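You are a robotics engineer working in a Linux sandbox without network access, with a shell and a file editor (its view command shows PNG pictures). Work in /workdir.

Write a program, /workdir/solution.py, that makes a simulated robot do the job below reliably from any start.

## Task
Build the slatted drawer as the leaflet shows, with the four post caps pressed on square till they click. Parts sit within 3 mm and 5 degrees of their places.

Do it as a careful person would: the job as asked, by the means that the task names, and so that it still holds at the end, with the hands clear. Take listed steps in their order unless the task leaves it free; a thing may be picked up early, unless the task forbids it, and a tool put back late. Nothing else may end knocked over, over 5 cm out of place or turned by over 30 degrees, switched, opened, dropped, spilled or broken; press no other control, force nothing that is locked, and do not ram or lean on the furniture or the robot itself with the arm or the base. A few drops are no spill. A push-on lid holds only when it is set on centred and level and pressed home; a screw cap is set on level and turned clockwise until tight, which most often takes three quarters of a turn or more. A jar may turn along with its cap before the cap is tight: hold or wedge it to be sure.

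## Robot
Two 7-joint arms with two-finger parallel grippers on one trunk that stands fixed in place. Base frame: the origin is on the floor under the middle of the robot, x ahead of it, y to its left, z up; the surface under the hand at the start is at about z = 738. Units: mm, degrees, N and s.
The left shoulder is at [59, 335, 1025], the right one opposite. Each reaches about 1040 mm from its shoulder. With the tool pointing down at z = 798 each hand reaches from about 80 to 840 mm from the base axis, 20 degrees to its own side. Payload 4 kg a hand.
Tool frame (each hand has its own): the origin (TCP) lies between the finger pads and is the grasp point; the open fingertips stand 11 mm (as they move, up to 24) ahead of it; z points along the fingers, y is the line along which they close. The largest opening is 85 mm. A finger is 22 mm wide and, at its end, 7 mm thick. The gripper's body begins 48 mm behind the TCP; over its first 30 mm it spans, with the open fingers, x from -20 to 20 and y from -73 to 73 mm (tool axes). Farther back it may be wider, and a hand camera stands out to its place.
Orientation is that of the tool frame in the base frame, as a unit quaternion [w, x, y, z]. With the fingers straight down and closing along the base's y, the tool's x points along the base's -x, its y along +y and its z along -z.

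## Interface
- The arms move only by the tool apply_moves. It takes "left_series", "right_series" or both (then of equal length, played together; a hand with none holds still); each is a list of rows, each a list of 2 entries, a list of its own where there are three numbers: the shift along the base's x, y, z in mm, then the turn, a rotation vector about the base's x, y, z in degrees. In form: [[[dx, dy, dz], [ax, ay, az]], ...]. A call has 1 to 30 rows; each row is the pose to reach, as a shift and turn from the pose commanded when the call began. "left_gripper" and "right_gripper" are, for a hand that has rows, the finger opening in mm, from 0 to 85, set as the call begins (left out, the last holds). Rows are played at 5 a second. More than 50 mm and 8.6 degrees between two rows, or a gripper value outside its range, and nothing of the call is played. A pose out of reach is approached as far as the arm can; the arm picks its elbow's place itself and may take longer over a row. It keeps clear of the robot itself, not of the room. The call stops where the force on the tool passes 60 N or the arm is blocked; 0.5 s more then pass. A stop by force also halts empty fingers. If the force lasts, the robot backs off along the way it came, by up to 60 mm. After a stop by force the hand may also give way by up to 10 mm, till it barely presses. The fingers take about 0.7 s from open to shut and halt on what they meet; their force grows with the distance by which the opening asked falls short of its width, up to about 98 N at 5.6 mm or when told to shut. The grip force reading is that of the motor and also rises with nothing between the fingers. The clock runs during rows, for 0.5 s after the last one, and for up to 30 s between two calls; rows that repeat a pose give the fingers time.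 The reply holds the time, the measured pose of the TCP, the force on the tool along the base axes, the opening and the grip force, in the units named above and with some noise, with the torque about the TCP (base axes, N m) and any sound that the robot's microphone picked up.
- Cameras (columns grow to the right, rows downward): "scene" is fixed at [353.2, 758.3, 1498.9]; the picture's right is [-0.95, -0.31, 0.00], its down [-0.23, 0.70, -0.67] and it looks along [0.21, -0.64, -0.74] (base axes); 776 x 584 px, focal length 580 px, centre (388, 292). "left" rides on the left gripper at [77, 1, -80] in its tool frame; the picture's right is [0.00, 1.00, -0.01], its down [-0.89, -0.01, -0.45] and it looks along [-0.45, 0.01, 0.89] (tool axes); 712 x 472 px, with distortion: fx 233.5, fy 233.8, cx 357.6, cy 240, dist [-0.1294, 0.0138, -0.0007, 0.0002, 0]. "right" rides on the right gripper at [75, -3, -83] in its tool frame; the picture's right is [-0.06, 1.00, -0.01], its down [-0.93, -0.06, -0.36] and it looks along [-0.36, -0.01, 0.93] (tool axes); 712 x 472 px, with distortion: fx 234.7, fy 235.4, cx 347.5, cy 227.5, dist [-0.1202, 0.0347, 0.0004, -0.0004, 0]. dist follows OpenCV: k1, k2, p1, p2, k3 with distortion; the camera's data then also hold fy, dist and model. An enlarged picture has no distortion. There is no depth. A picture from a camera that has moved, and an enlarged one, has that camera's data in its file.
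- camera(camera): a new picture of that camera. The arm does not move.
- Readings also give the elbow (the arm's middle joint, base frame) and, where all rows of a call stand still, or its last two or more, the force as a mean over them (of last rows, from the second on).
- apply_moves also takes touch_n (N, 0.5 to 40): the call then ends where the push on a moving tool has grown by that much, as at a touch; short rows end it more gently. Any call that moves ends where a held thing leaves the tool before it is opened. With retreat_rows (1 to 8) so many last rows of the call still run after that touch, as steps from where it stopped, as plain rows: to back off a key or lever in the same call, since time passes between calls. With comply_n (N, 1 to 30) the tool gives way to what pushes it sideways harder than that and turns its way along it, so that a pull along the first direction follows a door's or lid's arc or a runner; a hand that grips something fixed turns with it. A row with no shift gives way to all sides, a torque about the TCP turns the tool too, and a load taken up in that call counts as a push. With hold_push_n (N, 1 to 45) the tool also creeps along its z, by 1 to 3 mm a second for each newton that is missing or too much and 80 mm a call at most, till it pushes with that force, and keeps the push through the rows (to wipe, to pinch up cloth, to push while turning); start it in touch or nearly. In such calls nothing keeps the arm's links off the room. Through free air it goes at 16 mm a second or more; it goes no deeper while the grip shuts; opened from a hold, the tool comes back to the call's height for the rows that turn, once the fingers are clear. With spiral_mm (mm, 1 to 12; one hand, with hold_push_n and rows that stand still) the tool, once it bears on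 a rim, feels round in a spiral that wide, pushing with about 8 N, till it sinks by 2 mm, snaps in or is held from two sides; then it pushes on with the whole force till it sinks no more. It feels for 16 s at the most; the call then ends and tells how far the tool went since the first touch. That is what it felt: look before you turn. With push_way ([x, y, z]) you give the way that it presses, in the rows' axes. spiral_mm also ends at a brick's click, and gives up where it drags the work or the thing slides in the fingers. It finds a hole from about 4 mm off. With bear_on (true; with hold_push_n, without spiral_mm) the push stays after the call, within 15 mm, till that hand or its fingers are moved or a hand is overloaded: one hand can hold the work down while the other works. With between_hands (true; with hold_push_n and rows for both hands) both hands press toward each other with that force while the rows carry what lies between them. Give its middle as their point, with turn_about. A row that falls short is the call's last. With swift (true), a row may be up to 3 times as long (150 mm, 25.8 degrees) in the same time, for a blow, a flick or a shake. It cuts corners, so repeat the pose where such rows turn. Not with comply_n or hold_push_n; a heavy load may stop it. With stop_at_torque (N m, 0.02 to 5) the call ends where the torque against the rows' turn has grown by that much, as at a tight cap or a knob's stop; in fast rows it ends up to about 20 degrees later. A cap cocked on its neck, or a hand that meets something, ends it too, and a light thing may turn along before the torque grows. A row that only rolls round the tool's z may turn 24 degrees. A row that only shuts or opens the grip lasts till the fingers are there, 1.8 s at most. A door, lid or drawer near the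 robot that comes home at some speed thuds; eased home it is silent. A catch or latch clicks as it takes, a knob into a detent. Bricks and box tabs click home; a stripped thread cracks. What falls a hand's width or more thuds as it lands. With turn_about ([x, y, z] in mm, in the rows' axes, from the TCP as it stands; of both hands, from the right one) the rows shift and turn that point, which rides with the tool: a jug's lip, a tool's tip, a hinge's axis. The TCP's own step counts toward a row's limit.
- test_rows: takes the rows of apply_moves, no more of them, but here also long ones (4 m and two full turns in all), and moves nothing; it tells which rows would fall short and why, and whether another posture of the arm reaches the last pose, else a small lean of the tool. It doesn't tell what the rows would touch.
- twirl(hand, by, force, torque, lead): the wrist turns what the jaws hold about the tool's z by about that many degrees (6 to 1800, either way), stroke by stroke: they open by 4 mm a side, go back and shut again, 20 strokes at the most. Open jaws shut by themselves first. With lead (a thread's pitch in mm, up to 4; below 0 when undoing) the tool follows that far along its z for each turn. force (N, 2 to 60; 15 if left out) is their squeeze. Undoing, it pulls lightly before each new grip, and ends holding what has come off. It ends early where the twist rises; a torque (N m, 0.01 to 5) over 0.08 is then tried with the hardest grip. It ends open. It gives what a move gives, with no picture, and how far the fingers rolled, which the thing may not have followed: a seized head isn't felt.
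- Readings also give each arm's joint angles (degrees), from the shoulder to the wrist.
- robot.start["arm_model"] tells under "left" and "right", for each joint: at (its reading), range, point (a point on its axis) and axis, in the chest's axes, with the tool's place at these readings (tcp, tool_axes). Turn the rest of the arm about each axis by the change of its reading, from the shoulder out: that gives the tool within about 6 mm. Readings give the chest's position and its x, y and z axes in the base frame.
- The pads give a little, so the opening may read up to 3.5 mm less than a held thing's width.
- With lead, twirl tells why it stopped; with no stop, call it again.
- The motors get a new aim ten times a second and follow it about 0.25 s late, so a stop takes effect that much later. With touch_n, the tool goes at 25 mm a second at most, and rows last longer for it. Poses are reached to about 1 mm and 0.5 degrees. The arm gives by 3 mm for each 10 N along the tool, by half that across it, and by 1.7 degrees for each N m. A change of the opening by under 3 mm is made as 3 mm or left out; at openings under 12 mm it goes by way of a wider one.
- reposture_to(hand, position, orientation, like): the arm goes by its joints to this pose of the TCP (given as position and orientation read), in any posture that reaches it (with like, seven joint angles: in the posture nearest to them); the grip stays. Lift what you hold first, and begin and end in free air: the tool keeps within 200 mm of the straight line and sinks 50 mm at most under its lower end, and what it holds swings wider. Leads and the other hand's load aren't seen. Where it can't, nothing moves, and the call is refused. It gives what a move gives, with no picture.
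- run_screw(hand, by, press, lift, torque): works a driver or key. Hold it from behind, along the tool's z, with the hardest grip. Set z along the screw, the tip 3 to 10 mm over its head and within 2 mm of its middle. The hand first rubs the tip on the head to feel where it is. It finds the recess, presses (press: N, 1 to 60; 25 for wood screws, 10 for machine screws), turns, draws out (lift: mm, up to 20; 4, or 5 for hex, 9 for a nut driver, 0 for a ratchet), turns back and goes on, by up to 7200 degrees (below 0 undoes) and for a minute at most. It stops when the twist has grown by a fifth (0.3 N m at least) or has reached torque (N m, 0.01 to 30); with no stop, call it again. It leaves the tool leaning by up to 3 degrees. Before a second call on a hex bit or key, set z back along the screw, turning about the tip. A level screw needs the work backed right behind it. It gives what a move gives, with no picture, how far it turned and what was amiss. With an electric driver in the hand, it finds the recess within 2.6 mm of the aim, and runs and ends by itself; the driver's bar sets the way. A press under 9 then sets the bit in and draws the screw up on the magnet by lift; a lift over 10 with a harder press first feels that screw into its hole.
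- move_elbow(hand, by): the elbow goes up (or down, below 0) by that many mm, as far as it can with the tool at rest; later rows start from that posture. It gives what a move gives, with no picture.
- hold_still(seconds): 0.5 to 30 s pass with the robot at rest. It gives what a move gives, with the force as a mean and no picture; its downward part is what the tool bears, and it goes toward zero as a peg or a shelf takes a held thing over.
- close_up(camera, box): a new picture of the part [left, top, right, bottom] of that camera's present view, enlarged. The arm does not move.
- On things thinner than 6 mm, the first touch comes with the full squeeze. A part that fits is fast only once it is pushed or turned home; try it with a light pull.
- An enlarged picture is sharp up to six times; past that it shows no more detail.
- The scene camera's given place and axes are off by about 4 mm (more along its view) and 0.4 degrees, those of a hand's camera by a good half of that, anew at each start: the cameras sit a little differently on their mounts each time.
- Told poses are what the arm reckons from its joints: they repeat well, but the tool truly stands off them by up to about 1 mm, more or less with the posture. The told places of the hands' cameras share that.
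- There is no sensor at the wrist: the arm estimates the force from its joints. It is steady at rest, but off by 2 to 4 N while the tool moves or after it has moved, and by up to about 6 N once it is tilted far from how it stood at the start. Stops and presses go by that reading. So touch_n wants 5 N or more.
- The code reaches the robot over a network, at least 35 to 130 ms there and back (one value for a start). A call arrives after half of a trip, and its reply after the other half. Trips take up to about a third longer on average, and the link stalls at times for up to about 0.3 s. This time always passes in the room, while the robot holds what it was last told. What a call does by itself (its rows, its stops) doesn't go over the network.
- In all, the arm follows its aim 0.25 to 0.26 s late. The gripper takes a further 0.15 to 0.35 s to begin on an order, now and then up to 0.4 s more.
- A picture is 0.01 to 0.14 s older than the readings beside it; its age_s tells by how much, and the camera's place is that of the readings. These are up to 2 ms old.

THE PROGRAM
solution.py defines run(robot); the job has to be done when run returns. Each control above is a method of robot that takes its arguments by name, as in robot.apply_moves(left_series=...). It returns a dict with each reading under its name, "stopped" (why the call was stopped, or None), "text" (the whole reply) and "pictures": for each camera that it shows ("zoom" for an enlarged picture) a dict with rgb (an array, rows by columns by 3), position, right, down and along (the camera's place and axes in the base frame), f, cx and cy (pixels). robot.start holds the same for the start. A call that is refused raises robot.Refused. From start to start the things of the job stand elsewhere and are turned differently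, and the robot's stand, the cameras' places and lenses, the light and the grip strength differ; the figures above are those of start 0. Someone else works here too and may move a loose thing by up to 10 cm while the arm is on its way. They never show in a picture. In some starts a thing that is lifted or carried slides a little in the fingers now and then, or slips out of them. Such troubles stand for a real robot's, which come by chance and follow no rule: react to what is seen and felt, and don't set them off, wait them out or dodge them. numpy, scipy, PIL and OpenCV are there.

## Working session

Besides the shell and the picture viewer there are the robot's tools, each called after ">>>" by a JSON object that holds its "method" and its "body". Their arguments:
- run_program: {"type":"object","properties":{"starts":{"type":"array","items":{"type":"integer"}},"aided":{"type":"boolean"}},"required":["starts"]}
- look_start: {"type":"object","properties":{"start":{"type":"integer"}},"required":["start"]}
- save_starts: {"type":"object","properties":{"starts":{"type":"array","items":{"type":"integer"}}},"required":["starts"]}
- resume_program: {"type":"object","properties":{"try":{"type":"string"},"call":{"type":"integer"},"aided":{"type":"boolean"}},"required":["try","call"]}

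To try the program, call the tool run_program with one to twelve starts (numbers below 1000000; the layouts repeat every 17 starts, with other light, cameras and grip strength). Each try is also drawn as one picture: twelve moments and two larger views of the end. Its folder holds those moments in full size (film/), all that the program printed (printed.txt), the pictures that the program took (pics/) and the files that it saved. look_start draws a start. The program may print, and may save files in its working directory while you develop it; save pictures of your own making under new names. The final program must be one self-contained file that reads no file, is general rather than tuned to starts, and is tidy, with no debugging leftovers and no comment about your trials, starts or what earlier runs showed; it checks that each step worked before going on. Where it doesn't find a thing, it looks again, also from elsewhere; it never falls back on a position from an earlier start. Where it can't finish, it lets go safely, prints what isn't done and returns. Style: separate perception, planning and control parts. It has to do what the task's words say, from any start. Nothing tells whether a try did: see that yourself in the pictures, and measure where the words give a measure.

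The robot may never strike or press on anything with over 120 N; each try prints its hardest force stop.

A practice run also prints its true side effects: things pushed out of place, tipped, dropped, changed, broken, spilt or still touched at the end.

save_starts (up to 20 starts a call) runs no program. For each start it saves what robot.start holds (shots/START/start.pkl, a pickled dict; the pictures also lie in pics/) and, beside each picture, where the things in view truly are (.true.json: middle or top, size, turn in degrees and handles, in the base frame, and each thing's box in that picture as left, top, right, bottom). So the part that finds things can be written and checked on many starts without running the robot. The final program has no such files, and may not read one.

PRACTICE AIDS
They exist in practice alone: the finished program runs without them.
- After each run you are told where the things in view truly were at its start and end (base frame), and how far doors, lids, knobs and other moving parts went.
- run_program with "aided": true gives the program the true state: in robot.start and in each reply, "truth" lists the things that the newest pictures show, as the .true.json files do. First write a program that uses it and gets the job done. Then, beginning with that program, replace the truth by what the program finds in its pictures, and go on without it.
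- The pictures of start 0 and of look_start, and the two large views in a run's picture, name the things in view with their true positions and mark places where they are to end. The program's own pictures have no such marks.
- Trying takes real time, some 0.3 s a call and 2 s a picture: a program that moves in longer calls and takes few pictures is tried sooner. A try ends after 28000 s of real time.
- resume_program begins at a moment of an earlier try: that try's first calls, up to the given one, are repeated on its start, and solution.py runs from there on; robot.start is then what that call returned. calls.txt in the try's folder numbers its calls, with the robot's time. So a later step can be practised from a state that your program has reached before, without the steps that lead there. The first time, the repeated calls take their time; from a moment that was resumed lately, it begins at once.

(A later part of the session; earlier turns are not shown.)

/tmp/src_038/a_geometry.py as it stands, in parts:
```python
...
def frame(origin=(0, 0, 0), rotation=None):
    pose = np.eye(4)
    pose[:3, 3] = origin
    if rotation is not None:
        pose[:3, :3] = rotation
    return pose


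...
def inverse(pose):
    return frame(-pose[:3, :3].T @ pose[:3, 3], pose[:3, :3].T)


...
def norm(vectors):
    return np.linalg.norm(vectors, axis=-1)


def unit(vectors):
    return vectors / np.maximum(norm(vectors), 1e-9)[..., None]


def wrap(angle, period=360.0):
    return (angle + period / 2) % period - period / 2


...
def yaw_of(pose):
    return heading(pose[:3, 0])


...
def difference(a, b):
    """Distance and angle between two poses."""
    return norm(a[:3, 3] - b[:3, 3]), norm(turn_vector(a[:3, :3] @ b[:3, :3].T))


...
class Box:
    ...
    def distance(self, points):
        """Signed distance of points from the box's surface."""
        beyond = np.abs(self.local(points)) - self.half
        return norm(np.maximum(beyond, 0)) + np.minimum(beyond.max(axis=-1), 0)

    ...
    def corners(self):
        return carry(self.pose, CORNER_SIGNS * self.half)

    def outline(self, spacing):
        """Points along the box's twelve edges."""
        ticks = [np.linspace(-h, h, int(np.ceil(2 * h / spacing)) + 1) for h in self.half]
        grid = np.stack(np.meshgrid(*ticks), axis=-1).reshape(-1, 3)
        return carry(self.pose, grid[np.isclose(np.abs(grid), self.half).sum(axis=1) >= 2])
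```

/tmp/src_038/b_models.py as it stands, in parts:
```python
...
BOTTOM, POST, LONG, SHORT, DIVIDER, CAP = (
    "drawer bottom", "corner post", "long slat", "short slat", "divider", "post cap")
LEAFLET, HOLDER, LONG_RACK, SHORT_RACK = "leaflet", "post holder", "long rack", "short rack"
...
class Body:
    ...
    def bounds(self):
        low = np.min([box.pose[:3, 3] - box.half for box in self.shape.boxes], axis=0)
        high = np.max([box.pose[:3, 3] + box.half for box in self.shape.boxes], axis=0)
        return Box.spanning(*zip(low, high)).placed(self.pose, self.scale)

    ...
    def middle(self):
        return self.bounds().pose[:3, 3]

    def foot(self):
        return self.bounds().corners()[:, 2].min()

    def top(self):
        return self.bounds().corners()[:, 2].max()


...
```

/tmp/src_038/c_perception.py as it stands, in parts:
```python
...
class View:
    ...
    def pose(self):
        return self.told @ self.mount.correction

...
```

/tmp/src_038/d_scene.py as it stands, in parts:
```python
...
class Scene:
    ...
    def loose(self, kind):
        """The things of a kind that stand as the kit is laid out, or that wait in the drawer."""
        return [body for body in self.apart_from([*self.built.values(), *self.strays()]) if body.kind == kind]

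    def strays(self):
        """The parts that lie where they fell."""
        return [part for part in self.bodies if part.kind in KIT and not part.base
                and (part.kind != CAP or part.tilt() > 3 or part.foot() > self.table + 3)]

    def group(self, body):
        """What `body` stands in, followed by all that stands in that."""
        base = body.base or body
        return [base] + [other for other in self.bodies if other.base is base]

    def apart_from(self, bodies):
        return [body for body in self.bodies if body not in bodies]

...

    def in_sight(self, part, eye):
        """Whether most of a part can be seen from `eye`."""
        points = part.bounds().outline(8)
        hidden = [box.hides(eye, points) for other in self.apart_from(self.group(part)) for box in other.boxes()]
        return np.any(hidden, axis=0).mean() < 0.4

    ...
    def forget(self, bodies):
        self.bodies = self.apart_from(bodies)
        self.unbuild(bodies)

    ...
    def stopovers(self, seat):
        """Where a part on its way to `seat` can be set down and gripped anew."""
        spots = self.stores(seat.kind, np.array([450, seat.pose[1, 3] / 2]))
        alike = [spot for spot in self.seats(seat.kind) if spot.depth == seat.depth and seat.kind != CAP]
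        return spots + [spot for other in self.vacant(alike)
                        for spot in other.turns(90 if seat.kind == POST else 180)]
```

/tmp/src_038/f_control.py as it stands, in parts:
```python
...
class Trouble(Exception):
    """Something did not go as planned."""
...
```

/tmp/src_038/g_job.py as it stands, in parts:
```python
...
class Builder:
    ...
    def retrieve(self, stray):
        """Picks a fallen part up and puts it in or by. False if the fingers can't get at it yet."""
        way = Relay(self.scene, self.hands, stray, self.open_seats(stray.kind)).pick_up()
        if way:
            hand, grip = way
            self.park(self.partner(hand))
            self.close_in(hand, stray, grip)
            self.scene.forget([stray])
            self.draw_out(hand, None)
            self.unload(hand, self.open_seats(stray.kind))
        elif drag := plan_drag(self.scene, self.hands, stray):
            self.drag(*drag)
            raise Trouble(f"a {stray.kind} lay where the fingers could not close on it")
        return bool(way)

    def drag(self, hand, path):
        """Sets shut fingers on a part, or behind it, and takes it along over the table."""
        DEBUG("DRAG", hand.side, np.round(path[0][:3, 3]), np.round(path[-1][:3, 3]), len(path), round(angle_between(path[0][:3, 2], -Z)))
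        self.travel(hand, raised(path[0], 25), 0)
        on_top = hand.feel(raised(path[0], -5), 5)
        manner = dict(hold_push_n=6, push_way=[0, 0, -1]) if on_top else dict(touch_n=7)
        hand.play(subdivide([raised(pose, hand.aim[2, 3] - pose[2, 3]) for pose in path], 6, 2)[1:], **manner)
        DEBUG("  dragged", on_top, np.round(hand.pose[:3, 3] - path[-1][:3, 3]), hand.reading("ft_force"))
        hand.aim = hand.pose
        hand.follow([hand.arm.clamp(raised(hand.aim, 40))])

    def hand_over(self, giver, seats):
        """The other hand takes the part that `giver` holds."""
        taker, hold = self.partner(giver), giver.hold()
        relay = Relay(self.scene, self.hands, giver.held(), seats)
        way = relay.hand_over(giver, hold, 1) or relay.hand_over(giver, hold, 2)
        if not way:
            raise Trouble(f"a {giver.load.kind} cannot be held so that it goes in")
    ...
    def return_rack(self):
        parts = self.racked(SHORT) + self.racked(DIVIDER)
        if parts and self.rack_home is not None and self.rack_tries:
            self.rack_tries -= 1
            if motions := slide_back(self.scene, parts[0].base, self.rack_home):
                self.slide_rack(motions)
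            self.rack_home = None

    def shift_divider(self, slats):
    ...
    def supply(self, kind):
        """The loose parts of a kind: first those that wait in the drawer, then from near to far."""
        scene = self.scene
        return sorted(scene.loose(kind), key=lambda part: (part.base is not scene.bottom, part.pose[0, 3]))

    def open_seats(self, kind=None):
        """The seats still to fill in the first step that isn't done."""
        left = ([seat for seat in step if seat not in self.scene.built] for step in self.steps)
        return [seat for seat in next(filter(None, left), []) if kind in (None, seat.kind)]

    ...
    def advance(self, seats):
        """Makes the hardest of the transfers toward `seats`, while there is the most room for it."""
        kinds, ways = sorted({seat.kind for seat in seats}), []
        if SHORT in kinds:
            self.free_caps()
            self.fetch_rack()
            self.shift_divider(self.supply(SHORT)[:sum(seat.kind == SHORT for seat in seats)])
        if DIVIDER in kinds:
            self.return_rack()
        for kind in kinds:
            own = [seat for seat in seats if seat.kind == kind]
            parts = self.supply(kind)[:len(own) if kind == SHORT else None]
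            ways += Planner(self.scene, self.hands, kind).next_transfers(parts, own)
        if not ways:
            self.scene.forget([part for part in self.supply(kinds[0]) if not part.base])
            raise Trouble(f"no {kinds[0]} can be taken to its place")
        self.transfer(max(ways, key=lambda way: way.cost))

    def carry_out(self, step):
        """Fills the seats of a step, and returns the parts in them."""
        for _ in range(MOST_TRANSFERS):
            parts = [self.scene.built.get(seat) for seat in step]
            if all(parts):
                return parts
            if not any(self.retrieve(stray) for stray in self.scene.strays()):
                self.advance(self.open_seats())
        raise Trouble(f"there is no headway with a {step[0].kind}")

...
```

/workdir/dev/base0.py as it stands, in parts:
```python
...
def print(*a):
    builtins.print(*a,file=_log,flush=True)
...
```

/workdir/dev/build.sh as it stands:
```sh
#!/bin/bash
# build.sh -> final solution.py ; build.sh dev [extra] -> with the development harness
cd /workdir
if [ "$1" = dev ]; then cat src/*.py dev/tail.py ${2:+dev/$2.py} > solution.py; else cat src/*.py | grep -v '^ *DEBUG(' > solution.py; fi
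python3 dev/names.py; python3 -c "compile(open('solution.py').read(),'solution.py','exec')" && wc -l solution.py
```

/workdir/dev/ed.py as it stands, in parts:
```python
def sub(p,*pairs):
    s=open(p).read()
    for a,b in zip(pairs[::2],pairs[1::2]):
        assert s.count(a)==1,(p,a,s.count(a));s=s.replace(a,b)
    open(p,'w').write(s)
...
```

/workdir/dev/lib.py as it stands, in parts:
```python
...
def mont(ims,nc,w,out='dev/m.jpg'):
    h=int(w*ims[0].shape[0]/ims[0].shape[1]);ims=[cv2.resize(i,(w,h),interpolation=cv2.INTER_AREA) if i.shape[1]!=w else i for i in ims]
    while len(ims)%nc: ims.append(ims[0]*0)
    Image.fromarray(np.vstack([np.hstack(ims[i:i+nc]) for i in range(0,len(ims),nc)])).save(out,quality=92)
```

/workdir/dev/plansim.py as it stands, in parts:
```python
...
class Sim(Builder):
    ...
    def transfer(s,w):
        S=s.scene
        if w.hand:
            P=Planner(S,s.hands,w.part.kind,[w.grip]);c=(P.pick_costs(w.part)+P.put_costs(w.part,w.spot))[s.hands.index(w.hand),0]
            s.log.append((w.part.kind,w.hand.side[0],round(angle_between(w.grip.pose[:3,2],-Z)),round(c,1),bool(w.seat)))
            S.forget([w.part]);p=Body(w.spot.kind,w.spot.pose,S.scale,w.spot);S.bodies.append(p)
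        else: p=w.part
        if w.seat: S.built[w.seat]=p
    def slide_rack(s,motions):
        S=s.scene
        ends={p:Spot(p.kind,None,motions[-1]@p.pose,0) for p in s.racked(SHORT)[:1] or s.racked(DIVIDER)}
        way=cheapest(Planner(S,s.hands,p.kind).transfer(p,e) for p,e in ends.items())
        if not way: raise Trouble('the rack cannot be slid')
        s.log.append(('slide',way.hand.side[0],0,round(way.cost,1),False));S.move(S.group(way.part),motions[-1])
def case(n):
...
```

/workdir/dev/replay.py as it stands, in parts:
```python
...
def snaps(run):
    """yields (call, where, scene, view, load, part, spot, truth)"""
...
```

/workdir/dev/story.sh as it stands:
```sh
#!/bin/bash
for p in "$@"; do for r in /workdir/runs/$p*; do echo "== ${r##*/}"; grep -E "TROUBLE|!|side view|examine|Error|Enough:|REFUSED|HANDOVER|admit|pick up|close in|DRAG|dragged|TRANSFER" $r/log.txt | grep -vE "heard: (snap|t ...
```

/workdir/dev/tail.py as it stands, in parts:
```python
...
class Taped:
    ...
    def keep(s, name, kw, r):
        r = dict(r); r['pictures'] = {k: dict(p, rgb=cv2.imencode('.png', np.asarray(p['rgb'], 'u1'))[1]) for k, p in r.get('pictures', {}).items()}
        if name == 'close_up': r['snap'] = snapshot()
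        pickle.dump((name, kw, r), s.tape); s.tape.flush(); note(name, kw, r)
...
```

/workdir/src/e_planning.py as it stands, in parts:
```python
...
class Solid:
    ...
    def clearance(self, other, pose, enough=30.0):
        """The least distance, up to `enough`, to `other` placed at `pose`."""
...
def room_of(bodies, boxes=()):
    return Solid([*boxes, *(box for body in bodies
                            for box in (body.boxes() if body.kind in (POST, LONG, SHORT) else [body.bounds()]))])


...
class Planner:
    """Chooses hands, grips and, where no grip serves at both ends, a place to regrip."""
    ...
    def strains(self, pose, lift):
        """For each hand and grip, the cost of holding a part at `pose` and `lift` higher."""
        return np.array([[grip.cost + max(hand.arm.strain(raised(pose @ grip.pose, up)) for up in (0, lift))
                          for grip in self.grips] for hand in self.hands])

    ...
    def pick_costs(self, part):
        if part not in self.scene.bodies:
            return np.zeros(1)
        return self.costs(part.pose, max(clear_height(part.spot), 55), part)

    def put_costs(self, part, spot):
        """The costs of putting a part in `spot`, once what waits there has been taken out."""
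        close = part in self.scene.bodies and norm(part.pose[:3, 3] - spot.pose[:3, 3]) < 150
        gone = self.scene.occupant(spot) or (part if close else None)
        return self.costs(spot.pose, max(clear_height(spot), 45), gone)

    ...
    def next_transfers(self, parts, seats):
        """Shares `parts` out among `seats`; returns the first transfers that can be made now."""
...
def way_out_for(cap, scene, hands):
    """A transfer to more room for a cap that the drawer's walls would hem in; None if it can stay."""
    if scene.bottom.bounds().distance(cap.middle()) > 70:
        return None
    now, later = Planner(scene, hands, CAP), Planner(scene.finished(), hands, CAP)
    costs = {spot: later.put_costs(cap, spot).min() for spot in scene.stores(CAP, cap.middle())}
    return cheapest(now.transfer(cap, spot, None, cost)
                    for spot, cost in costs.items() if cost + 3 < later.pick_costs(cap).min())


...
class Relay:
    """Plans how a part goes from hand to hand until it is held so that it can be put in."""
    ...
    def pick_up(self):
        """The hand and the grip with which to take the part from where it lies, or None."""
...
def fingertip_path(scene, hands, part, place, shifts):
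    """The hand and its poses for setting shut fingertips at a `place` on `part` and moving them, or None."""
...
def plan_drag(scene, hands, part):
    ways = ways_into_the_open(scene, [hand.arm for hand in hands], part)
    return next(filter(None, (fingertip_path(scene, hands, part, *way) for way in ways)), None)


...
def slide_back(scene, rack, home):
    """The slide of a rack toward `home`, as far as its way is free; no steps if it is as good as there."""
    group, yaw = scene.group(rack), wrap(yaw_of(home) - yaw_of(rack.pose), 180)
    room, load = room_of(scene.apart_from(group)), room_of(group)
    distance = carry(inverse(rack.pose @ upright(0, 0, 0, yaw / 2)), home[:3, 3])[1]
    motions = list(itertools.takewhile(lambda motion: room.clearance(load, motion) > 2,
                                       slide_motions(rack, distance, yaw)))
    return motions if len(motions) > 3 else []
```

```bash
cd /workdir; python3 - <<'E'
import glob,re,collections
n=0;real=collections.Counter();ind=collections.Counter();moved=collections.Counter()
for d in sorted(glob.glob('runs/0[234]*')):
    try: L=open(d+'/log.txt').read()
    except FileNotFoundError: continue
    if 'STATE' in L or 'END' not in L: continue
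    n+=1;ok='The drawer is built' in open(d+'/printed.txt').read()
    ev=re.findall(r'TROUBLE (INDUCED fall of a ([a-z ]+) at|a ([a-z ]+) slipped out)',L)
    for i,(_,a,b) in enumerate(ev):
        good=ok or i<len(ev)-1
        if a and d>='runs/027': ind[a,good]+=1
        if b: real[b,good]+=1; print(d[5:],b,good,end='; ')
print();print(n,'runs');print('real',sorted(real.items()));print('induced since 027',sorted(ind.items()))
E
cat > dev/t52.py <<'E'
exec(open('/workdir/dev/plansim.py').read())
ims=[]
for n in eval(sys.argv[1]):
    L,kind,d,B=case(n)
    try:
        for step in B.steps: B.carry_out(step)
    except Trouble as e: pass
    im=np.full((450,750,3),255,'u1')
    for b in B.scene.bodies:
        c=b.bounds().corners();p=cv2.convexHull(np.int32(np.c_[375-c[:,1]*.55,560-c[:,0]*.55]));cv2.polylines(im,[p],True,(255,0,0) if b.kind==CAP else (0,0,0))
    cv2.putText(im,str(n),(5,20),0,.7,(0,0,255),2);ims.append(im)
mont(ims,2,640)
E
OMP_NUM_THREADS=1 python3 dev/t52.py '(27,152,226,83,66,200)'
```

```text
025_start214 divider True; 025_start214 post cap True; 025_start216 post cap True; 027_start253 post cap True; 028_start262 post cap True; 028_start262 post cap True; 029_start282 corner post True; 029_start282 short slat True; 029_start282 divider True; 029_start284 divider True; 030_start290 corner post True; 030_start290 corner post True; 030_start290 long slat True; 036_start300 post cap True; 036_start301 corner post True; 036_start304 divider True; 036_start304 post cap True; 039_start1001 corner post True; 
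71 runs
real [(('corner post', True), 5), (('divider', True), 4), (('long slat', True), 1), (('post cap', True), 7), (('short slat', True), 1)]
induced since 027 [(('corner post', False), 1), (('corner post', True), 10), (('divider', False), 1), (('divider', True), 8), (('long slat', True), 12), (('post cap', False), 2), (('post cap', True), 5), (('short slat', False), 3), (('short slat', True), 11)]
```

View /workdir/dev/m.jpg

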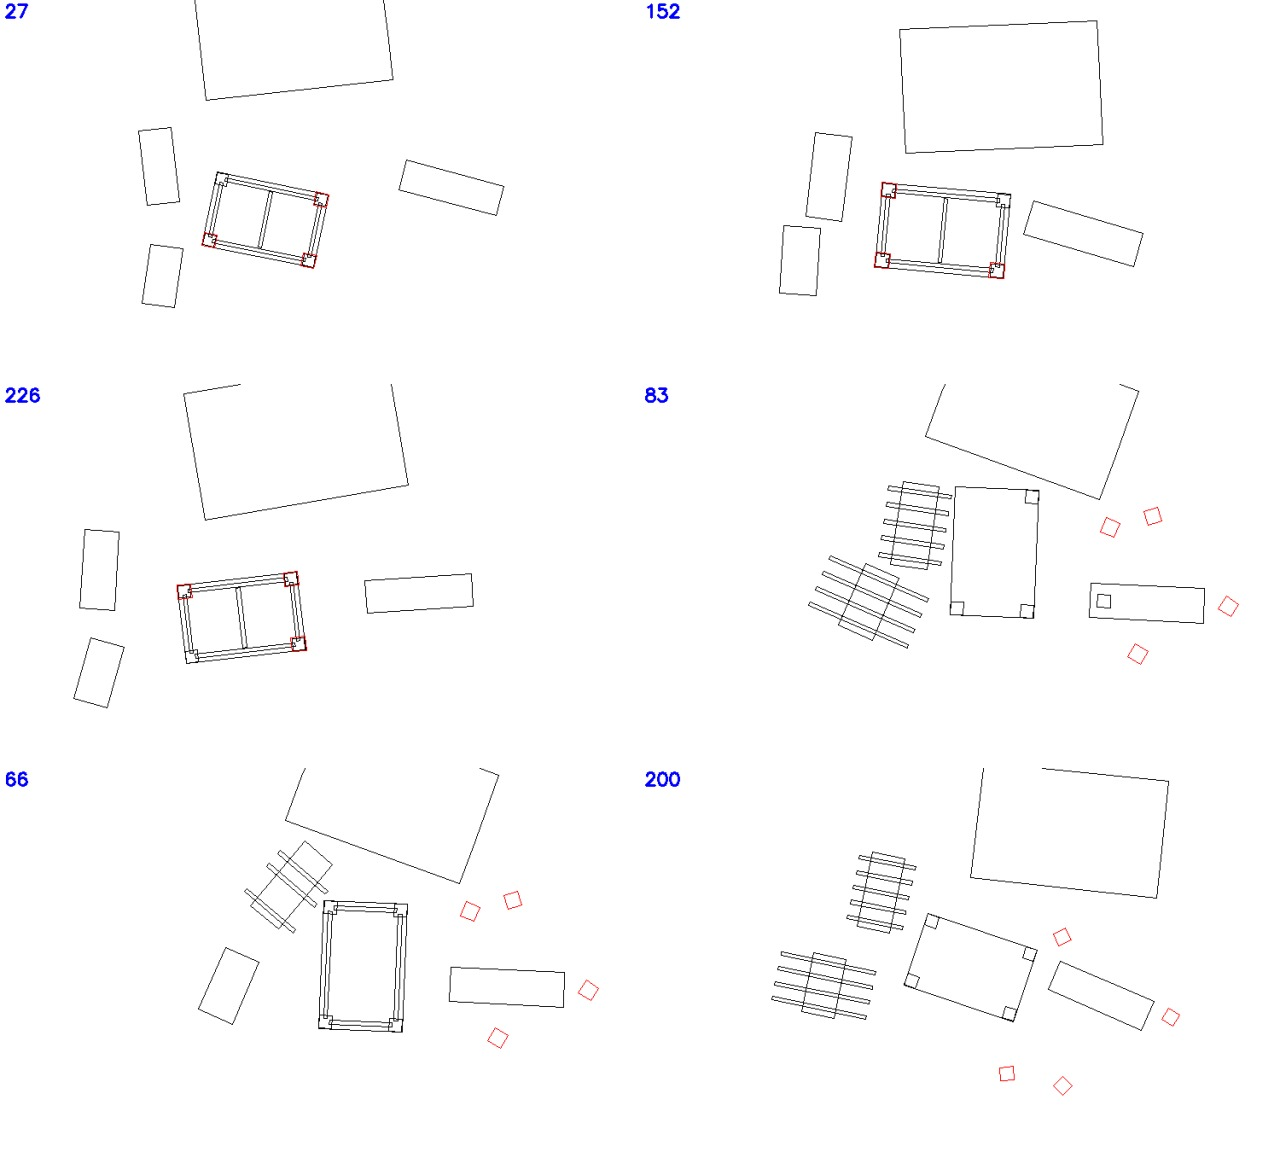

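```bash
cd /workdir; cat > dev/t53.py <<'E'
exec(open('/workdir/dev/plansim.py').read())
for n in eval(sys.argv[1]):
    L,kind,d,B=case(n);S=B.scene;keep=[];f=S.forget
    S.forget=lambda b:(keep.append(b),f(b))
    try:
        for step in B.steps: B.carry_out(step)
    except Trouble as e: print(n,e)
    else: print(n,'ok');continue
    S.bodies+=[b for b in keep[-1] if not b.base];seat=B.open_seats()[-1];P=Planner(S,B.hands,seat.kind)
    print('  ',[(l[0][:6],*l[1:3],float(l[3]),l[4]) for l in B.log[-4:]])
    for p in B.supply(seat.kind): print('  pick',np.round(p.pose[:2,3]),P.pick_costs(p).min(1).round(1),P.strains(p.pose,55).min(1).round(1))
    print('  put',np.round(seat.pose[:2,3]),P.put_costs(p,seat).min(1).round(1),P.strains(seat.pose,45).min(1).round(1),'stops',{tuple(map(int,s.pose[:2,3])) for s in S.stopovers(seat)})
E
OMP_NUM_THREADS=1 python3 dev/t53.py '(27,152,226,83,66,200)'; grep -n -A22 "^def find_table" src/c_perception.py; grep -n -A5 "^def within" src/*.py
```

```text
27 no post cap can be taken to its place
   [('divide', 'l', 0, 0.8, True), ('post c', 'r', 10, 7.3, True), ('post c', 'r', 10, 7.1, True), ('post c', 'r', 0, 4.4, True)]
  pick [434.  75.] [inf inf] [0. 0.]
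  put [636. 209.] [ 4.  10.3] [0.  6.2] stops {(540, 300), (660, 20), (520, -60), (440, 220)}
152 no post cap can be taken to its place
   [('divide', 'l', 0, 0.8, True), ('post c', 'l', 0, 4.0, True), ('post c', 'l', 0, 3.9, True), ('post c', 'r', 0, 3.9, True)]
  pick [ 476. -171.] [inf inf] [0. 0.]
  put [590. -92.] [4.2 3.5] [0.7 0. ] stops {(460, 240), (640, -140)}
226 no post cap can be taken to its place
   [('divide', 'l', 0, 0.8, True), ('post c', 'l', 0, 4.8, True), ('post c', 'l', 0, 4.2, True), ('post c', 'r', 0, 4.2, True)]
  pick [ 513. -295.] [inf inf] [2.8 0. ]
  put [437. 273.] [3.8 4.5] [0.  0.7] stops {(480, -20), (440, 340), (600, 0), (660, 140)}
83 no corner post can be taken to its place
   [('corner', 'r', 10, 2.9, True), ('corner', 'r', 0, 0.8, True), ('corner', 'r', 0, 0.8, True)]
  pick [ 555. -307.] [7.8 0.4] [7.4 0. ]
  put [784.  -4.] [inf inf] [4.3 4.2] stops {(546, -490), (552, -368), (549, -429), (784, -4)}
66 no short slat can be taken to its place
   [('long s', 'l', 0, 2.4, True), ('divide', 'r', 30, 14.1, False), ('long s', 'r', 10, 3.7, True), ('long s', 'l', 0, 2.3, True)]
  pick [768.  60.] [inf inf] [12.9  4.2]
  pick [796.  37.] [inf inf] [inf 6.2]
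  put [474. -86.] [0.4 0.4] [0. 0.] stops {(822, 14), (741, 83), (473, -86), (717, -96)}
200 the rack cannot be slid
   [('corner', 'r', 20, 6.4, True), ('corner', 'r', 0, 0.9, True), ('corner', 'r', 0, 0.8, True), ('corner', 'r', 0, 0.8, True)]
  pick [689. 181.] [1.9 8.7] [0.  6.8]
  pick [721. 174.] [ 2.  17.5] [ 0.  10.4]
  pick [753. 168.] [inf inf] [ inf 13.1]
  pick [784. 161.] [inf inf] [inf inf]
  put [628.  81.] [0.6 1.6] [0.  0.7] stops {(628, 81), (558, -127)}
510:def find_table(views, height):
511-    """The outline of the table top in front of the robot."""
512-    values, cells = plan_map(views, height, TABLE_AREA, cue_for("table"))
513-    solid = cv2.morphologyEx(np.uint8(cv2.blur(values, (7, 7)) > 0.5), cv2.MORPH_OPEN, np.ones((11, 11)))
514-    labels = cv2.connectedComponents(solid)[1]
515-    around = np.unique(labels[(norm(cells[..., :2] - WORK_CENTRE) < 300) & (labels > 0)])
516-    top = cells[np.isin(labels, around)][:, :2]
517-    if len(top) < 0.3 * labels.size:
518-        return np.array(rectangle(*np.ptp(TABLE_AREA, axis=0) / 2, *np.mean(TABLE_AREA, axis=0)))
519-    return cv2.convexHull(np.float32(top))[:, 0]
520-
521-
522-def find(model, views, known, count, outline):
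523-    """Finds up to `count` bodies that stand as `model` does within `outline`, besides the `known`."""
524-    half = np.ptp(model.bounds().corners(), axis=0)[:2] / 2
525-    crest = {POST: STUD, LONG: EAR, SHORT: EAR}.get(model.kind, 0) * model.scale
526-    values, cells = plan_map(views, model.top() - crest, TABLE_AREA, cue_for(model.shape.material),
527-                             model.kind in (POST, DIVIDER))
528-    allowed = within(outline, cells) > 0
529-    for other in known:
530-        allowed &= other.bounds().distance(cells - 2 * Z) > max(3, half.min() - 1.5)
531-    least, plenty = (0.68, 0.8) if model.kind == CAP else (0.55, 0.68)
532-    found = {}
src/c_perception.py:503:def within(outline, places):
src/c_perception.py-504-    """How far places lie inside a convex, anticlockwise outline."""
src/c_perception.py-505-    sides = unit(np.roll(outline, -1, axis=0) - outline)
src/c_perception.py-506-    inward = np.column_stack([-sides[:, 1], sides[:, 0]])
src/c_perception.py-507-    return (places[..., :2] @ inward.T - (outline * inward).sum(1)).min(axis=-1)
src/c_perception.py-508-
```

```bash
cd /workdir; for d in runs/02[5-9]* runs/03* runs/04*; do [ -f $d/log.txt ] && grep -q SLIDE $d/log.txt && echo "${d##*/} L$(( ${d##*start} % 17 )) $(grep -o 'SLIDE.*' $d/log.txt | sed -E 's/SLIDE [0-9.]+ //' | tr '\n' ' ') $(cut -c1-20 $d/printed.txt | head -1)"; done
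cat > dev/t54.py <<'E'
exec(open('/workdir/dev/replay.py').read())
for run in sys.argv[1:]:
    home=None;last=None
    for q in snaps(run):
        r=q.S.loose(SHORT_RACK)
        if r and home is None: home=r[0].pose
        if r and len(q.S.built)==12 and last is None:
            S=q.S;g=S.group(r[0]);last=1;load=room_of(g)
            print(run,q.i,'off',np.round(difference(home,r[0].pose),1),[(b.kind,round(float(room_of([b]).clearance(load,np.eye(4))),1)) for b in S.apart_from(g) if room_of([b]).clearance(load,np.eye(4))<12],len(slide_back(S,r[0],home)))
    print('   end',np.round(difference(home,r[0].pose),1) if r else None)
E
OMP_NUM_THREADS=1 python3 dev/t54.py 039_start1001 037_start321 036_start304 036_start302 036_start306; grep -n "^REST_HEIGHT\|^RACK_\|^TAB\|TAB,\|RACK_HEIGHT =" src/b_models.py | head
```

```text
025_start204 L0 [-84.8 30.0 -0.0 | 0.0 0.0 0.0] [84.4 -29.7 0.3 | -0.0 -0.3 -0.3]  The drawer is built,
025_start217 L13 [-78.4 15.9 0.0 | 0.0 0.1 -32.0] [78.0 -16.6 0.2 | 0.3 -0.2 31.4]  The drawer is built,
025_start219 L15 [-9.9 1.5 -0.0 | -0.0 -0.0 32.0] [14.1 -10.4 0.2 | -0.8 0.0 -29.5]  Not done: a short sl
026_start219 L15 [0.0 0.0 0.0 | 0.1 -0.0 -32.0] [3.6 3.6 0.3 | 0.1 0.0 30.4] [-2.3 -12.5 0.2 | -0.0 -0.2 0.8] [-1.6 -12.3 0.2 | -0.0 -0.2 0.4] [-2.2 -11.1 -1.0 | -0.1 0.2 0.4] [-1.4 -5.1 -0.7 | -0.3 -0.0 -0.3] [-1.7 -4.4 -1.3 | -0.3 -0.2 0.0] [0.0 0.1 -0.3 | -0.3 0.1 0.0]  Not done: the rack d
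027_start219 L15 [-9.9 -1.3 -0.0 | -0.0 -0.0 32.0]  The drawer is built,
027_start234 L13 [-79.8 41.6 -0.0 | 0.0 -0.0 -32.0] [80.1 -41.1 0.2 | -0.1 -0.0 31.3]  The drawer is built,
027_start236 L15 [-9.9 -1.3 -0.0 | -0.0 0.0 32.0]  The drawer is built,
027_start238 L0 [-84.9 29.9 -0.0 | 0.0 0.0 0.0] [86.7 -30.3 -0.7 | -0.0 0.0 -0.3]  The drawer is built,
027_start253 L15 [-9.9 -1.3 -0.0 | -0.0 -0.0 32.0] [10.3 1.3 -0.0 | -0.1 0.2 -31.1]  The drawer is built,
028_start255 L0 [-84.9 29.8 -0.0 | 0.0 0.0 0.0] [83.8 -30.2 -0.3 | 0.0 0.0 1.0]  The drawer is built,
029_start285 L13 [-79.9 41.4 0.0 | 0.0 0.0 -32.0] [79.8 -41.2 -0.6 | 0.2 -0.2 31.9]  The drawer is built,
029_start287 L15 [-9.9 -1.3 -0.0 | -0.0 0.0 32.0]  The drawer is built,
030_start289 L0 [-84.9 29.8 -0.0 | 0.0 0.0 0.0] [83.7 -29.1 -0.3 | -0.0 0.0 -0.3]  Not done: no post ca
036_start302 L13 [-79.9 41.5 -0.0 | 0.0 0.0 -32.0] [79.7 -40.4 0.4 | -0.2 -0.0 30.7]  The drawer is built,
036_start304 L15 [-9.9 -1.3 -0.0 | -0.0 -0.0 32.0] [11.1 1.3 -0.0 | -0.1 0.1 -30.1]  The drawer is built,
036_start306 L0 [-84.9 29.9 -0.0 | 0.0 0.0 0.0] [84.0 -29.7 -0.2 | 0.0 0.0 0.2]  The drawer is built,
037_start319 L13 [-79.9 41.4 -0.0 | 0.0 -0.0 -32.0] [80.7 -41.3 -0.2 | 0.2 0.1 31.5]  Not done: no short s
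037_start321 L15 [-9.9 -1.3 -0.0 | -0.0 -0.0 32.0]  The drawer is built,
037_start323 L0 [-84.9 29.8 -0.0 | 0.0 0.0 0.0]  Not done: a short sl
039_start1001 L15 [-9.9 -1.3 -0.0 | -0.0 0.0 32.0]  The drawer is built,
040_start1001 L15 [-9.9 -1.3 -0.0 | -0.0 0.0 32.0] [10.9 1.3 0.0 | 0.1 -0.1 -30.7]  Not done: no short s
039_start1001 369 off [14.1 30.4] [('long rack', 0.3)] 0
   end [14.5 30.9]
037_start321 480 off [16.7 30.8] [('long rack', -1.4)] 0
   end [16.4 30.7]
036_start304 360 off [12.1 30.1] [('drawer bottom', 11.5), ('long rack', 2.9)] 16
   end [2.6 1.4]
036_start302 336 off [89.2 30.8] [('long rack', 5.7)] 18
   end [1.6 0.6]
036_start306 281 off [89.1  0.2] [] 18
   end [0.7 0.2]
21:RACK_FLOOR, RACK_HEIGHT, RACK_PITCH = 16.0, 28.0, 34.0
24:REST_HEIGHT = {POST: HOLDER_FLOOR + TENON, DIVIDER: RACK_FLOOR + TAB, LONG: RACK_FLOOR - EAR,
112:                         [((-64.6, 64.6), (0, DIVIDER_HEIGHT)), ((-40, 40), (-TAB, 10))]),
```

```bash
cd /workdir; python3 - <<'E'
exec(open('dev/ed.py').read())
sub('src/e_planning.py','''    motions = list(itertools.takewhile(lambda motion: room.clearance(load, motion) > 2,
''','''    squeeze = min(room.clearance(load, np.eye(4)) - 2, 2)
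    motions = list(itertools.takewhile(lambda motion: room.clearance(load, motion) > squeeze,
''',
'''    if scene.bottom.bounds().distance(cap.middle()) > 70:
''','''    if not scene.by_the_drawer(cap):
''')
sub('src/d_scene.py','''    def in_sight(self''','''    def by_the_drawer(self, part):
        """Whether a part lies so near the drawer that its walls may hem it in."""
        return self.bottom.bounds().distance(part.bounds().outline(8)).min() < 52

    def in_sight(self''')
sub('src/g_job.py','''        elif drag := plan_drag(self.scene, self.hands, stray):
            self.drag(*drag)
            raise Trouble(f"a {stray.kind} lay where the fingers could not close on it")
        return bool(way)
''','''        return bool(way)

    def drag_out(self, parts):
        """Drags the first of `parts` that can be given more room; it then has to be looked for anew."""
        for part in parts:
            if drag := plan_drag(self.scene, self.hands, part):
                self.drag(*drag)
                raise Trouble(f"a {part.kind} lay where the fingers could not close on it")

    def dislodge(self, kind):
        """Where no part of a kind can be taken as usual, deals with those on the table as with fallen ones."""
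        lying = [part for part in self.supply(kind) if not part.base]
        try:
            if not any(map(self.retrieve, lying)):
                self.drag_out(lying + self.scene.strays())
                raise Trouble(f"no {kind} can be taken to its place")
        finally:
            self.scene.forget(lying)
''',
'''            if motions := slide_back(self.scene, parts[0].base, self.rack_home):
                self.slide_rack(motions)
            self.rack_home = None
''','''            rack = parts[0].base
            if motions := slide_back(self.scene, rack, self.rack_home):
                self.slide_rack(motions)
            rest = inverse(self.rack_home) @ rack.pose
            if norm(rest[:2, 3]) < 35 and abs(wrap(yaw_of(rest), 180)) < 20:
                self.rack_home = None
''',
'''        if not ways:
            self.scene.forget([part for part in self.supply(kinds[0]) if not part.base])
            raise Trouble(f"no {kinds[0]} can be taken to its place")
        self.transfer(max(ways, key=lambda way: way.cost))
''','''        if ways:
            self.transfer(max(ways, key=lambda way: way.cost))
        else:
            self.dislodge(kinds[0])
''',
'''            if not any(self.retrieve(stray) for stray in self.scene.strays()):
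''','''            if not any(map(self.retrieve, self.scene.strays())):
                self.drag_out(filter(self.scene.by_the_drawer, self.scene.strays()))
''',
'''            parts = self.supply(kind)[:len(own) if kind == SHORT else None]
            ways += Planner(self.scene, self.hands, kind).next_transfers(parts, own)
''','''            planner, parts = Planner(self.scene, self.hands, kind), self.supply(kind)
            nearest = planner.next_transfers(parts[:len(own)], own) if kind == SHORT else []
            ways += nearest or planner.next_transfers(parts, own)
''')
sub('dev/plansim.py','''    def slide_rack(s,motions):''','''    def retrieve(s,p):
        w=Relay(s.scene,s.hands,p,s.open_seats(p.kind)).pick_up()
        if w: raise Trouble('RETRIEVE')
    def drag(s,hand,path): raise Trouble('DRAG %s'%np.round(path[-1][:3,3]-path[0][:3,3]))
    def slide_rack(s,motions):''')
E
export OMP_NUM_THREADS=1; python3 dev/t54.py 039_start1001 037_start321 & python3 dev/plansim.py '(27,152,226,0,4,6,15)' | sed 's/np.float64//g'; wait; python3 dev/state.py 037_start310 285 037_start323 161; dev/build.sh dev x6
```

```text
039_start1001 369 off [14.1 30.4] [('long rack', 0.3)] 16
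   end [14.5 30.9]
037_start321 480 off [16.7 30.8] [('long rack', -1.4)] 16
   end [16.4 30.7]
27 L 10 drawer bottom [-33.  78.] FAIL DRAG [-26.  37.   0.] n 17 worst ('corner post', 'r', 20, (8.5), True) rack [0. 0.] 47
152 L 16 post cap [60. 19.] FAIL RETRIEVE n 17 worst ('post cap', 'l', 0, (4.0), True) rack [0. 0.] 17
226 L 5 post holder [ 47. -86.] FAIL DRAG [-32. -11.   0.] n 17 worst ('post cap', 'l', 0, (4.8), True) rack [0. 0.] 14
0 L 0 None [0. 0.] ok n 20 worst ('post cap', 'r', 0, (5.5), True) rack [0. 0.] 15
4 L 4 None [0. 0.] ok n 19 worst ('post cap', 'r', 10, (5.4), True) rack [0. 0.] 17
6 L 6 None [0. 0.] ok n 20 worst ('post cap', 'r', 10, (7.7), True) rack [0. 0.] 15
15 L 15 None [0. 0.] ok n 21 worst ('divider', 'l', 20, (6.4), False) rack [0. 0.] 18
037_start310 288 582.7
037_start323 164 329.8
2778 solution.py
```

>>> {"method": "resume_program", "body": {"try": "037_start310", "call": 288, "aided": true}}

```text
start 310: the program ran to its end; ended at 1257 s after 327 calls; force stops 0; side effects: none; picture: runs/041_start310/film.png
truly, at the start (base frame, mm): drawer bottom middle [390.0, -53.0, 752.0], turned -92.0 degrees; corner post middle [492.0, -258.0, 809.0], turned -13.0 degrees; corner post middle [478.0, -318.0, 809.0], turned -103.0 degrees; corner post middle [464.0, -377.0, 809.0], turned 170.0 degrees; corner post middle [449.0, -437.0, 809.0], turned -16.0 degrees; long slat middle [319.0, 236.0, 779.0], turned 85.0 degrees; long slat middle [355.0, 233.0, 779.0], turned 85.0 degrees; long slat middle [391.0, 230.0, 779.0], turned -95.0 degrees; long slat middle [427.0, 226.0, 779.0], turned 85.0 degrees; short slat middle [519.0, 246.0, 779.0], turned 82.0 degrees; short slat middle [554.0, 241.0,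 779.0], turned 82.0 degrees; short slat middle [590.0, 235.0, 779.0], turned 82.0 degrees; short slat middle [626.0, 230.0, 779.0], turned 82.0 degrees; divider middle [661.0, 225.0, 806.0], turned 82.0 degrees; post cap middle [302.0, -359.0, 750.0], turned 94.0 degrees; post cap middle [257.0, -265.0, 750.0], turned -178.0 degrees
truly, at the end (base frame, mm): drawer bottom middle [390.0, -51.0, 752.0], turned -92.0 degrees; corner post middle [311.0, -171.0, 807.0], turned -2.0 degrees; corner post middle [319.0, 73.0, 807.0], turned -92.0 degrees; corner post middle [468.0, 68.0, 807.0], turned 178.0 degrees; corner post middle [460.0, -176.0, 807.0], turned 87.0 degrees; long slat middle [319.0, 236.0, 779.0], turned 85.0 degrees; long slat middle [464.0, -54.0, 786.0], turned 88.0 degrees; long slat middle [315.0, -49.0, 786.0], turned -92.0 degrees; long slat middle [427.0, 226.0, 779.0], turned 85.0 degrees; short slat middle [385.0, -173.0, 786.0], turned 178.0 degrees; short slat middle [574.0, 205.0, 782.0], turned 94.0 degrees; short slat middle [600.0, 205.0, 780.0], turned 94.0 degrees; short slat middle [634.0, 208.0, 779.0], turned 95.0 degrees; divider middle [670.0, 211.0, 806.0], turned 94.0 degrees; post cap middle [302.0, -359.0, 750.0], turned 94.0 degrees; post cap middle [257.0, -265.0, 750.0], turned -178.0 degrees
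Not done: a short slat lay where the fingers could not close on it. Not in place: 1 x divider, 2 x long slat, 3 x short slat, 4 x post cap
```

>>> {"method": "resume_program", "body": {"try": "037_start323", "call": 164, "aided": true}}

```text
start 323: the program ran to its end; ended at 857 s after 256 calls; force stops 0; side effects: none; picture: runs/042_start323/film.png
truly, at the start (base frame, mm): drawer bottom middle [531.0, 40.0, 747.0], turned -85.0 degrees; corner post middle [680.0, -174.0, 798.0], turned 140.0 degrees; corner post middle [645.0, -216.0, 798.0], turned 44.0 degrees; corner post middle [610.0, -258.0, 798.0], turned -40.0 degrees; corner post middle [575.0, -300.0, 798.0], turned -42.0 degrees; long slat middle [432.0, 406.0, 771.0], turned 74.0 degrees; long slat middle [463.0, 397.0, 771.0], turned 74.0 degrees; long slat middle [494.0, 389.0, 771.0], turned 74.0 degrees; long slat middle [525.0, 380.0, 771.0], turned 74.0 degrees; short slat middle [694.0, 316.0, 771.0], turned 71.0 degrees; short slat middle [725.0, 305.0, 771.0], turned 71.0 degrees; short slat middle [755.0, 294.0, 771.0], turned 71.0 degrees; short slat middle [785.0, 284.0, 771.0], turned 71.0 degrees; divider middle [816.0, 273.0, 795.0], turned 71.0 degrees; post cap middle [564.0, -158.0, 745.0], turned -4.0 degrees; post cap middle [326.0, -105.0, 745.0], turned 94.0 degrees
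truly, at the end (base frame, mm): drawer bottom middle [533.0, 40.0, 747.0], turned -85.0 degrees; corner post middle [590.0, 154.0, 796.0], turned -175.0 degrees; corner post middle [608.0, -64.0, 796.0], turned 95.0 degrees; corner post middle [476.0, -75.0, 796.0], turned 5.0 degrees; corner post middle [458.0, 143.0, 796.0], turned -85.0 degrees; long slat middle [599.0, 46.0, 820.0], turned -85.0 degrees; long slat middle [599.0, 46.0, 777.0], turned -85.0 degrees; long slat middle [467.0, 34.0, 777.0], turned -85.0 degrees; long slat middle [466.0, 34.0, 820.0], turned -85.0 degrees; short slat middle [541.0, -69.0, 777.0], turned 5.0 degrees; short slat middle [524.0, 149.0, 820.0], turned -175.0 degrees; short slat middle [524.0, 149.0, 777.0], turned -175.0 degrees; short slat middle [542.0, -69.0, 820.0], turned -175.0 degrees; divider middle [532.0, 40.0, 785.0], turned -175.0 degrees; post cap middle [458.0, 143.0, 848.0], turned -175.0 degrees; post cap middle [590.0, 154.0, 848.0], turned -175.0 degrees
The drawer is built, and all four caps have clicked.
```

```bash
cd /workdir; N=45 dev/story.sh 041 042 | grep -v "side view\|examine" | cut -c1-110
```

```text
== 041_start310
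 43  653.5   admit short slat 0.86 49 err(-1.7 0.0 0.6, -0.2 tilt 59)
 43  653.5 TRANSFER long slat right tilt 0 cost 2.3 seat [ 0. 71.  0.]
 59  701.8 TRANSFER long slat right tilt 0 cost 2.3 seat [  0. -71.   0.]
 73  734.3 DRAG left [552. 155. 806.] [554. 170. 806.] 2 0
 77  750.2   dragged False [-0.  1. -4.] [1.3, 0.0, 0.9]
 78  751.6 TROUBLE a short slat lay where the fingers could not close on it
122  824.5   admit short slat 0.8 59 err(-0.0 -0.2 0.7, -0.1 tilt 59)
122  824.5 DRAG left [555. 164. 807.] [564. 224. 807.] 5 0
126  846.9   dragged False [-0. -1. -5.] [1.7, -1.7, -0.8]
127  848.3 TROUBLE a short slat lay where the fingers could not close on it
171  926.3   admit short slat 0.87 49 err(-2.3 -0.2 1.5, -0.0 tilt 59)
171  926.3 DRAG left [626. 375. 808.] [599. 321. 808.] 5 0
175  949.1   dragged False [-0.  1. -5.] [1.9, 0.0, 0.1]
176  950.4 TROUBLE a short slat lay where the fingers could not close on it
222 1029.7   admit short slat 0.87 49 err(-1.6 0.2 0.9, -0.4 tilt 59)
222 1029.7 DRAG left [594. 328. 807.] [578. 270. 807.] 5 0
226 1053.0   dragged False [ 1.  0. -5.] [0.4, 0.4, -0.9]
227 1054.4 TROUBLE a short slat lay where the fingers could not close on it
271 1133.1   admit short slat 0.87 49 err(-2.0 -0.2 0.7, 0.4 tilt 59)
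271 1133.1 DRAG left [580. 106. 807.] [578. 135. 807.] 3 0
275 1154.5   dragged False [-0. -0. -4.] [0.7, 0.4, 0.2]
276 1155.9 TROUBLE a short slat lay where the fingers could not close on it
320 1229.7   admit short slat 0.86 49 err(-2.0 0.0 0.7, 0.4 tilt 59)
320 1229.7 DRAG left [566. 297. 807.] [567. 282. 807.] 2 0
324 1250.5   dragged False [-0.  0. -5.] [1.2, 0.9, 1.5]
325 1251.8 TROUBLE a short slat lay where the fingers could not close on it
== 042_start323
 43  398.8   admit short slat 0.98 90 err(-0.1 1.2 0.5, 0.4 tilt 90)
 43  398.8 TRANSFER short slat left tilt 0 cost 2.8 seat [116.   0.   0.]
 58  440.1 TRANSFER long slat left tilt 0 cost 2.6 seat [  0. -71.   0.]
 72  473.5 TRANSFER long slat left tilt 0 cost 2.5 seat [ 0. 71.  0.]
 86  508.6 TRANSFER divider left tilt 0 cost 0.8 stopover [ 0. 34. 28.]
 99  534.3 TRANSFER short slat left tilt 0 cost 2.7 seat [-116.    0.   45.]
112  563.8 TRANSFER long slat left tilt 0 cost 2.6 seat [  0. -71.  45.]
125  593.7 TRANSFER long slat left tilt 0 cost 2.6 seat [ 0. 71. 45.]
138  625.2   pick up short slat left 14.3 legs 1 width 35 lean 15 6
142  631.3   close in short slat 0.99 [0.9 -0.0 -0.1 | -0.1 -0.7 -0.0] err(-0.8 0.3 -0.6, 0.4 tilt 90) 
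149  647.2 HANDOVER short slat left [498. -11. 969.] 93
155  658.3   close in short slat 0.97 [-1.2 0.3 1.3 | -1.0 -0.7 -0.6] err(-0.2 -0.5 2.0, 0.0 tilt 137) 
164  677.4 TRANSFER short slat right tilt 10 cost 1.2 seat [116.   0.  45.]
172  694.1 TRANSFER divider left tilt 0 cost 0.8 seat [0. 0. 0.]
187  728.5 TRANSFER post cap right tilt 0 cost 5.5 seat [-116.  -71.   91.]
205  761.4 TRANSFER post cap right tilt 0 cost 4.6 seat [116.  71.  91.]
221  790.7 TRANSFER post cap left tilt 0 cost 4.4 seat [116. -71.  91.]
237  821.5 TRANSFER post cap left tilt 0 cost 4.4 seat [-116.   71.   91.]
```

```bash
cd /workdir; cat > dev/x8.py <<'E'

# experiment: pushes a cap up to the holder first
_bear = Builder.get_bearings
def bear(self):
    _bear(self); S = self.scene; holder = S.loose(HOLDER)[0]; pts = holder.bounds().outline(5)
    for cap in sorted(S.loose(CAP), key=lambda c: holder.bounds().distance(c.middle()) - 3 * abs(wrap(yaw_of(c.pose) - yaw_of(holder.pose), 90))):
        way = unit((holder.middle() - cap.middle()) * (X + Y)); room = room_of(S.apart_from([cap]))
        far = next(d for d in range(500) if room.clearance(room_of([cap]), frame(d * way)) < 3)
        if path := fingertip_path(S, self.hands, cap, cap.middle() + (cap.top() - cap.foot()) / 2 * Z, [d * way for d in np.linspace(0, far, 6)]):
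            self.drag(*path); raise Trouble('INDUCED push of a cap by %d' % far)
Builder.get_bearings = bear
E
dev/build.sh dev x8; python3 -c "print([(s,s%17) for s in (338,355,336,340,333,339,328,334)])"
```

```text
2767 solution.py
[(338, 15), (355, 15), (336, 13), (340, 0), (333, 10), (339, 16), (328, 5), (334, 11)]
```

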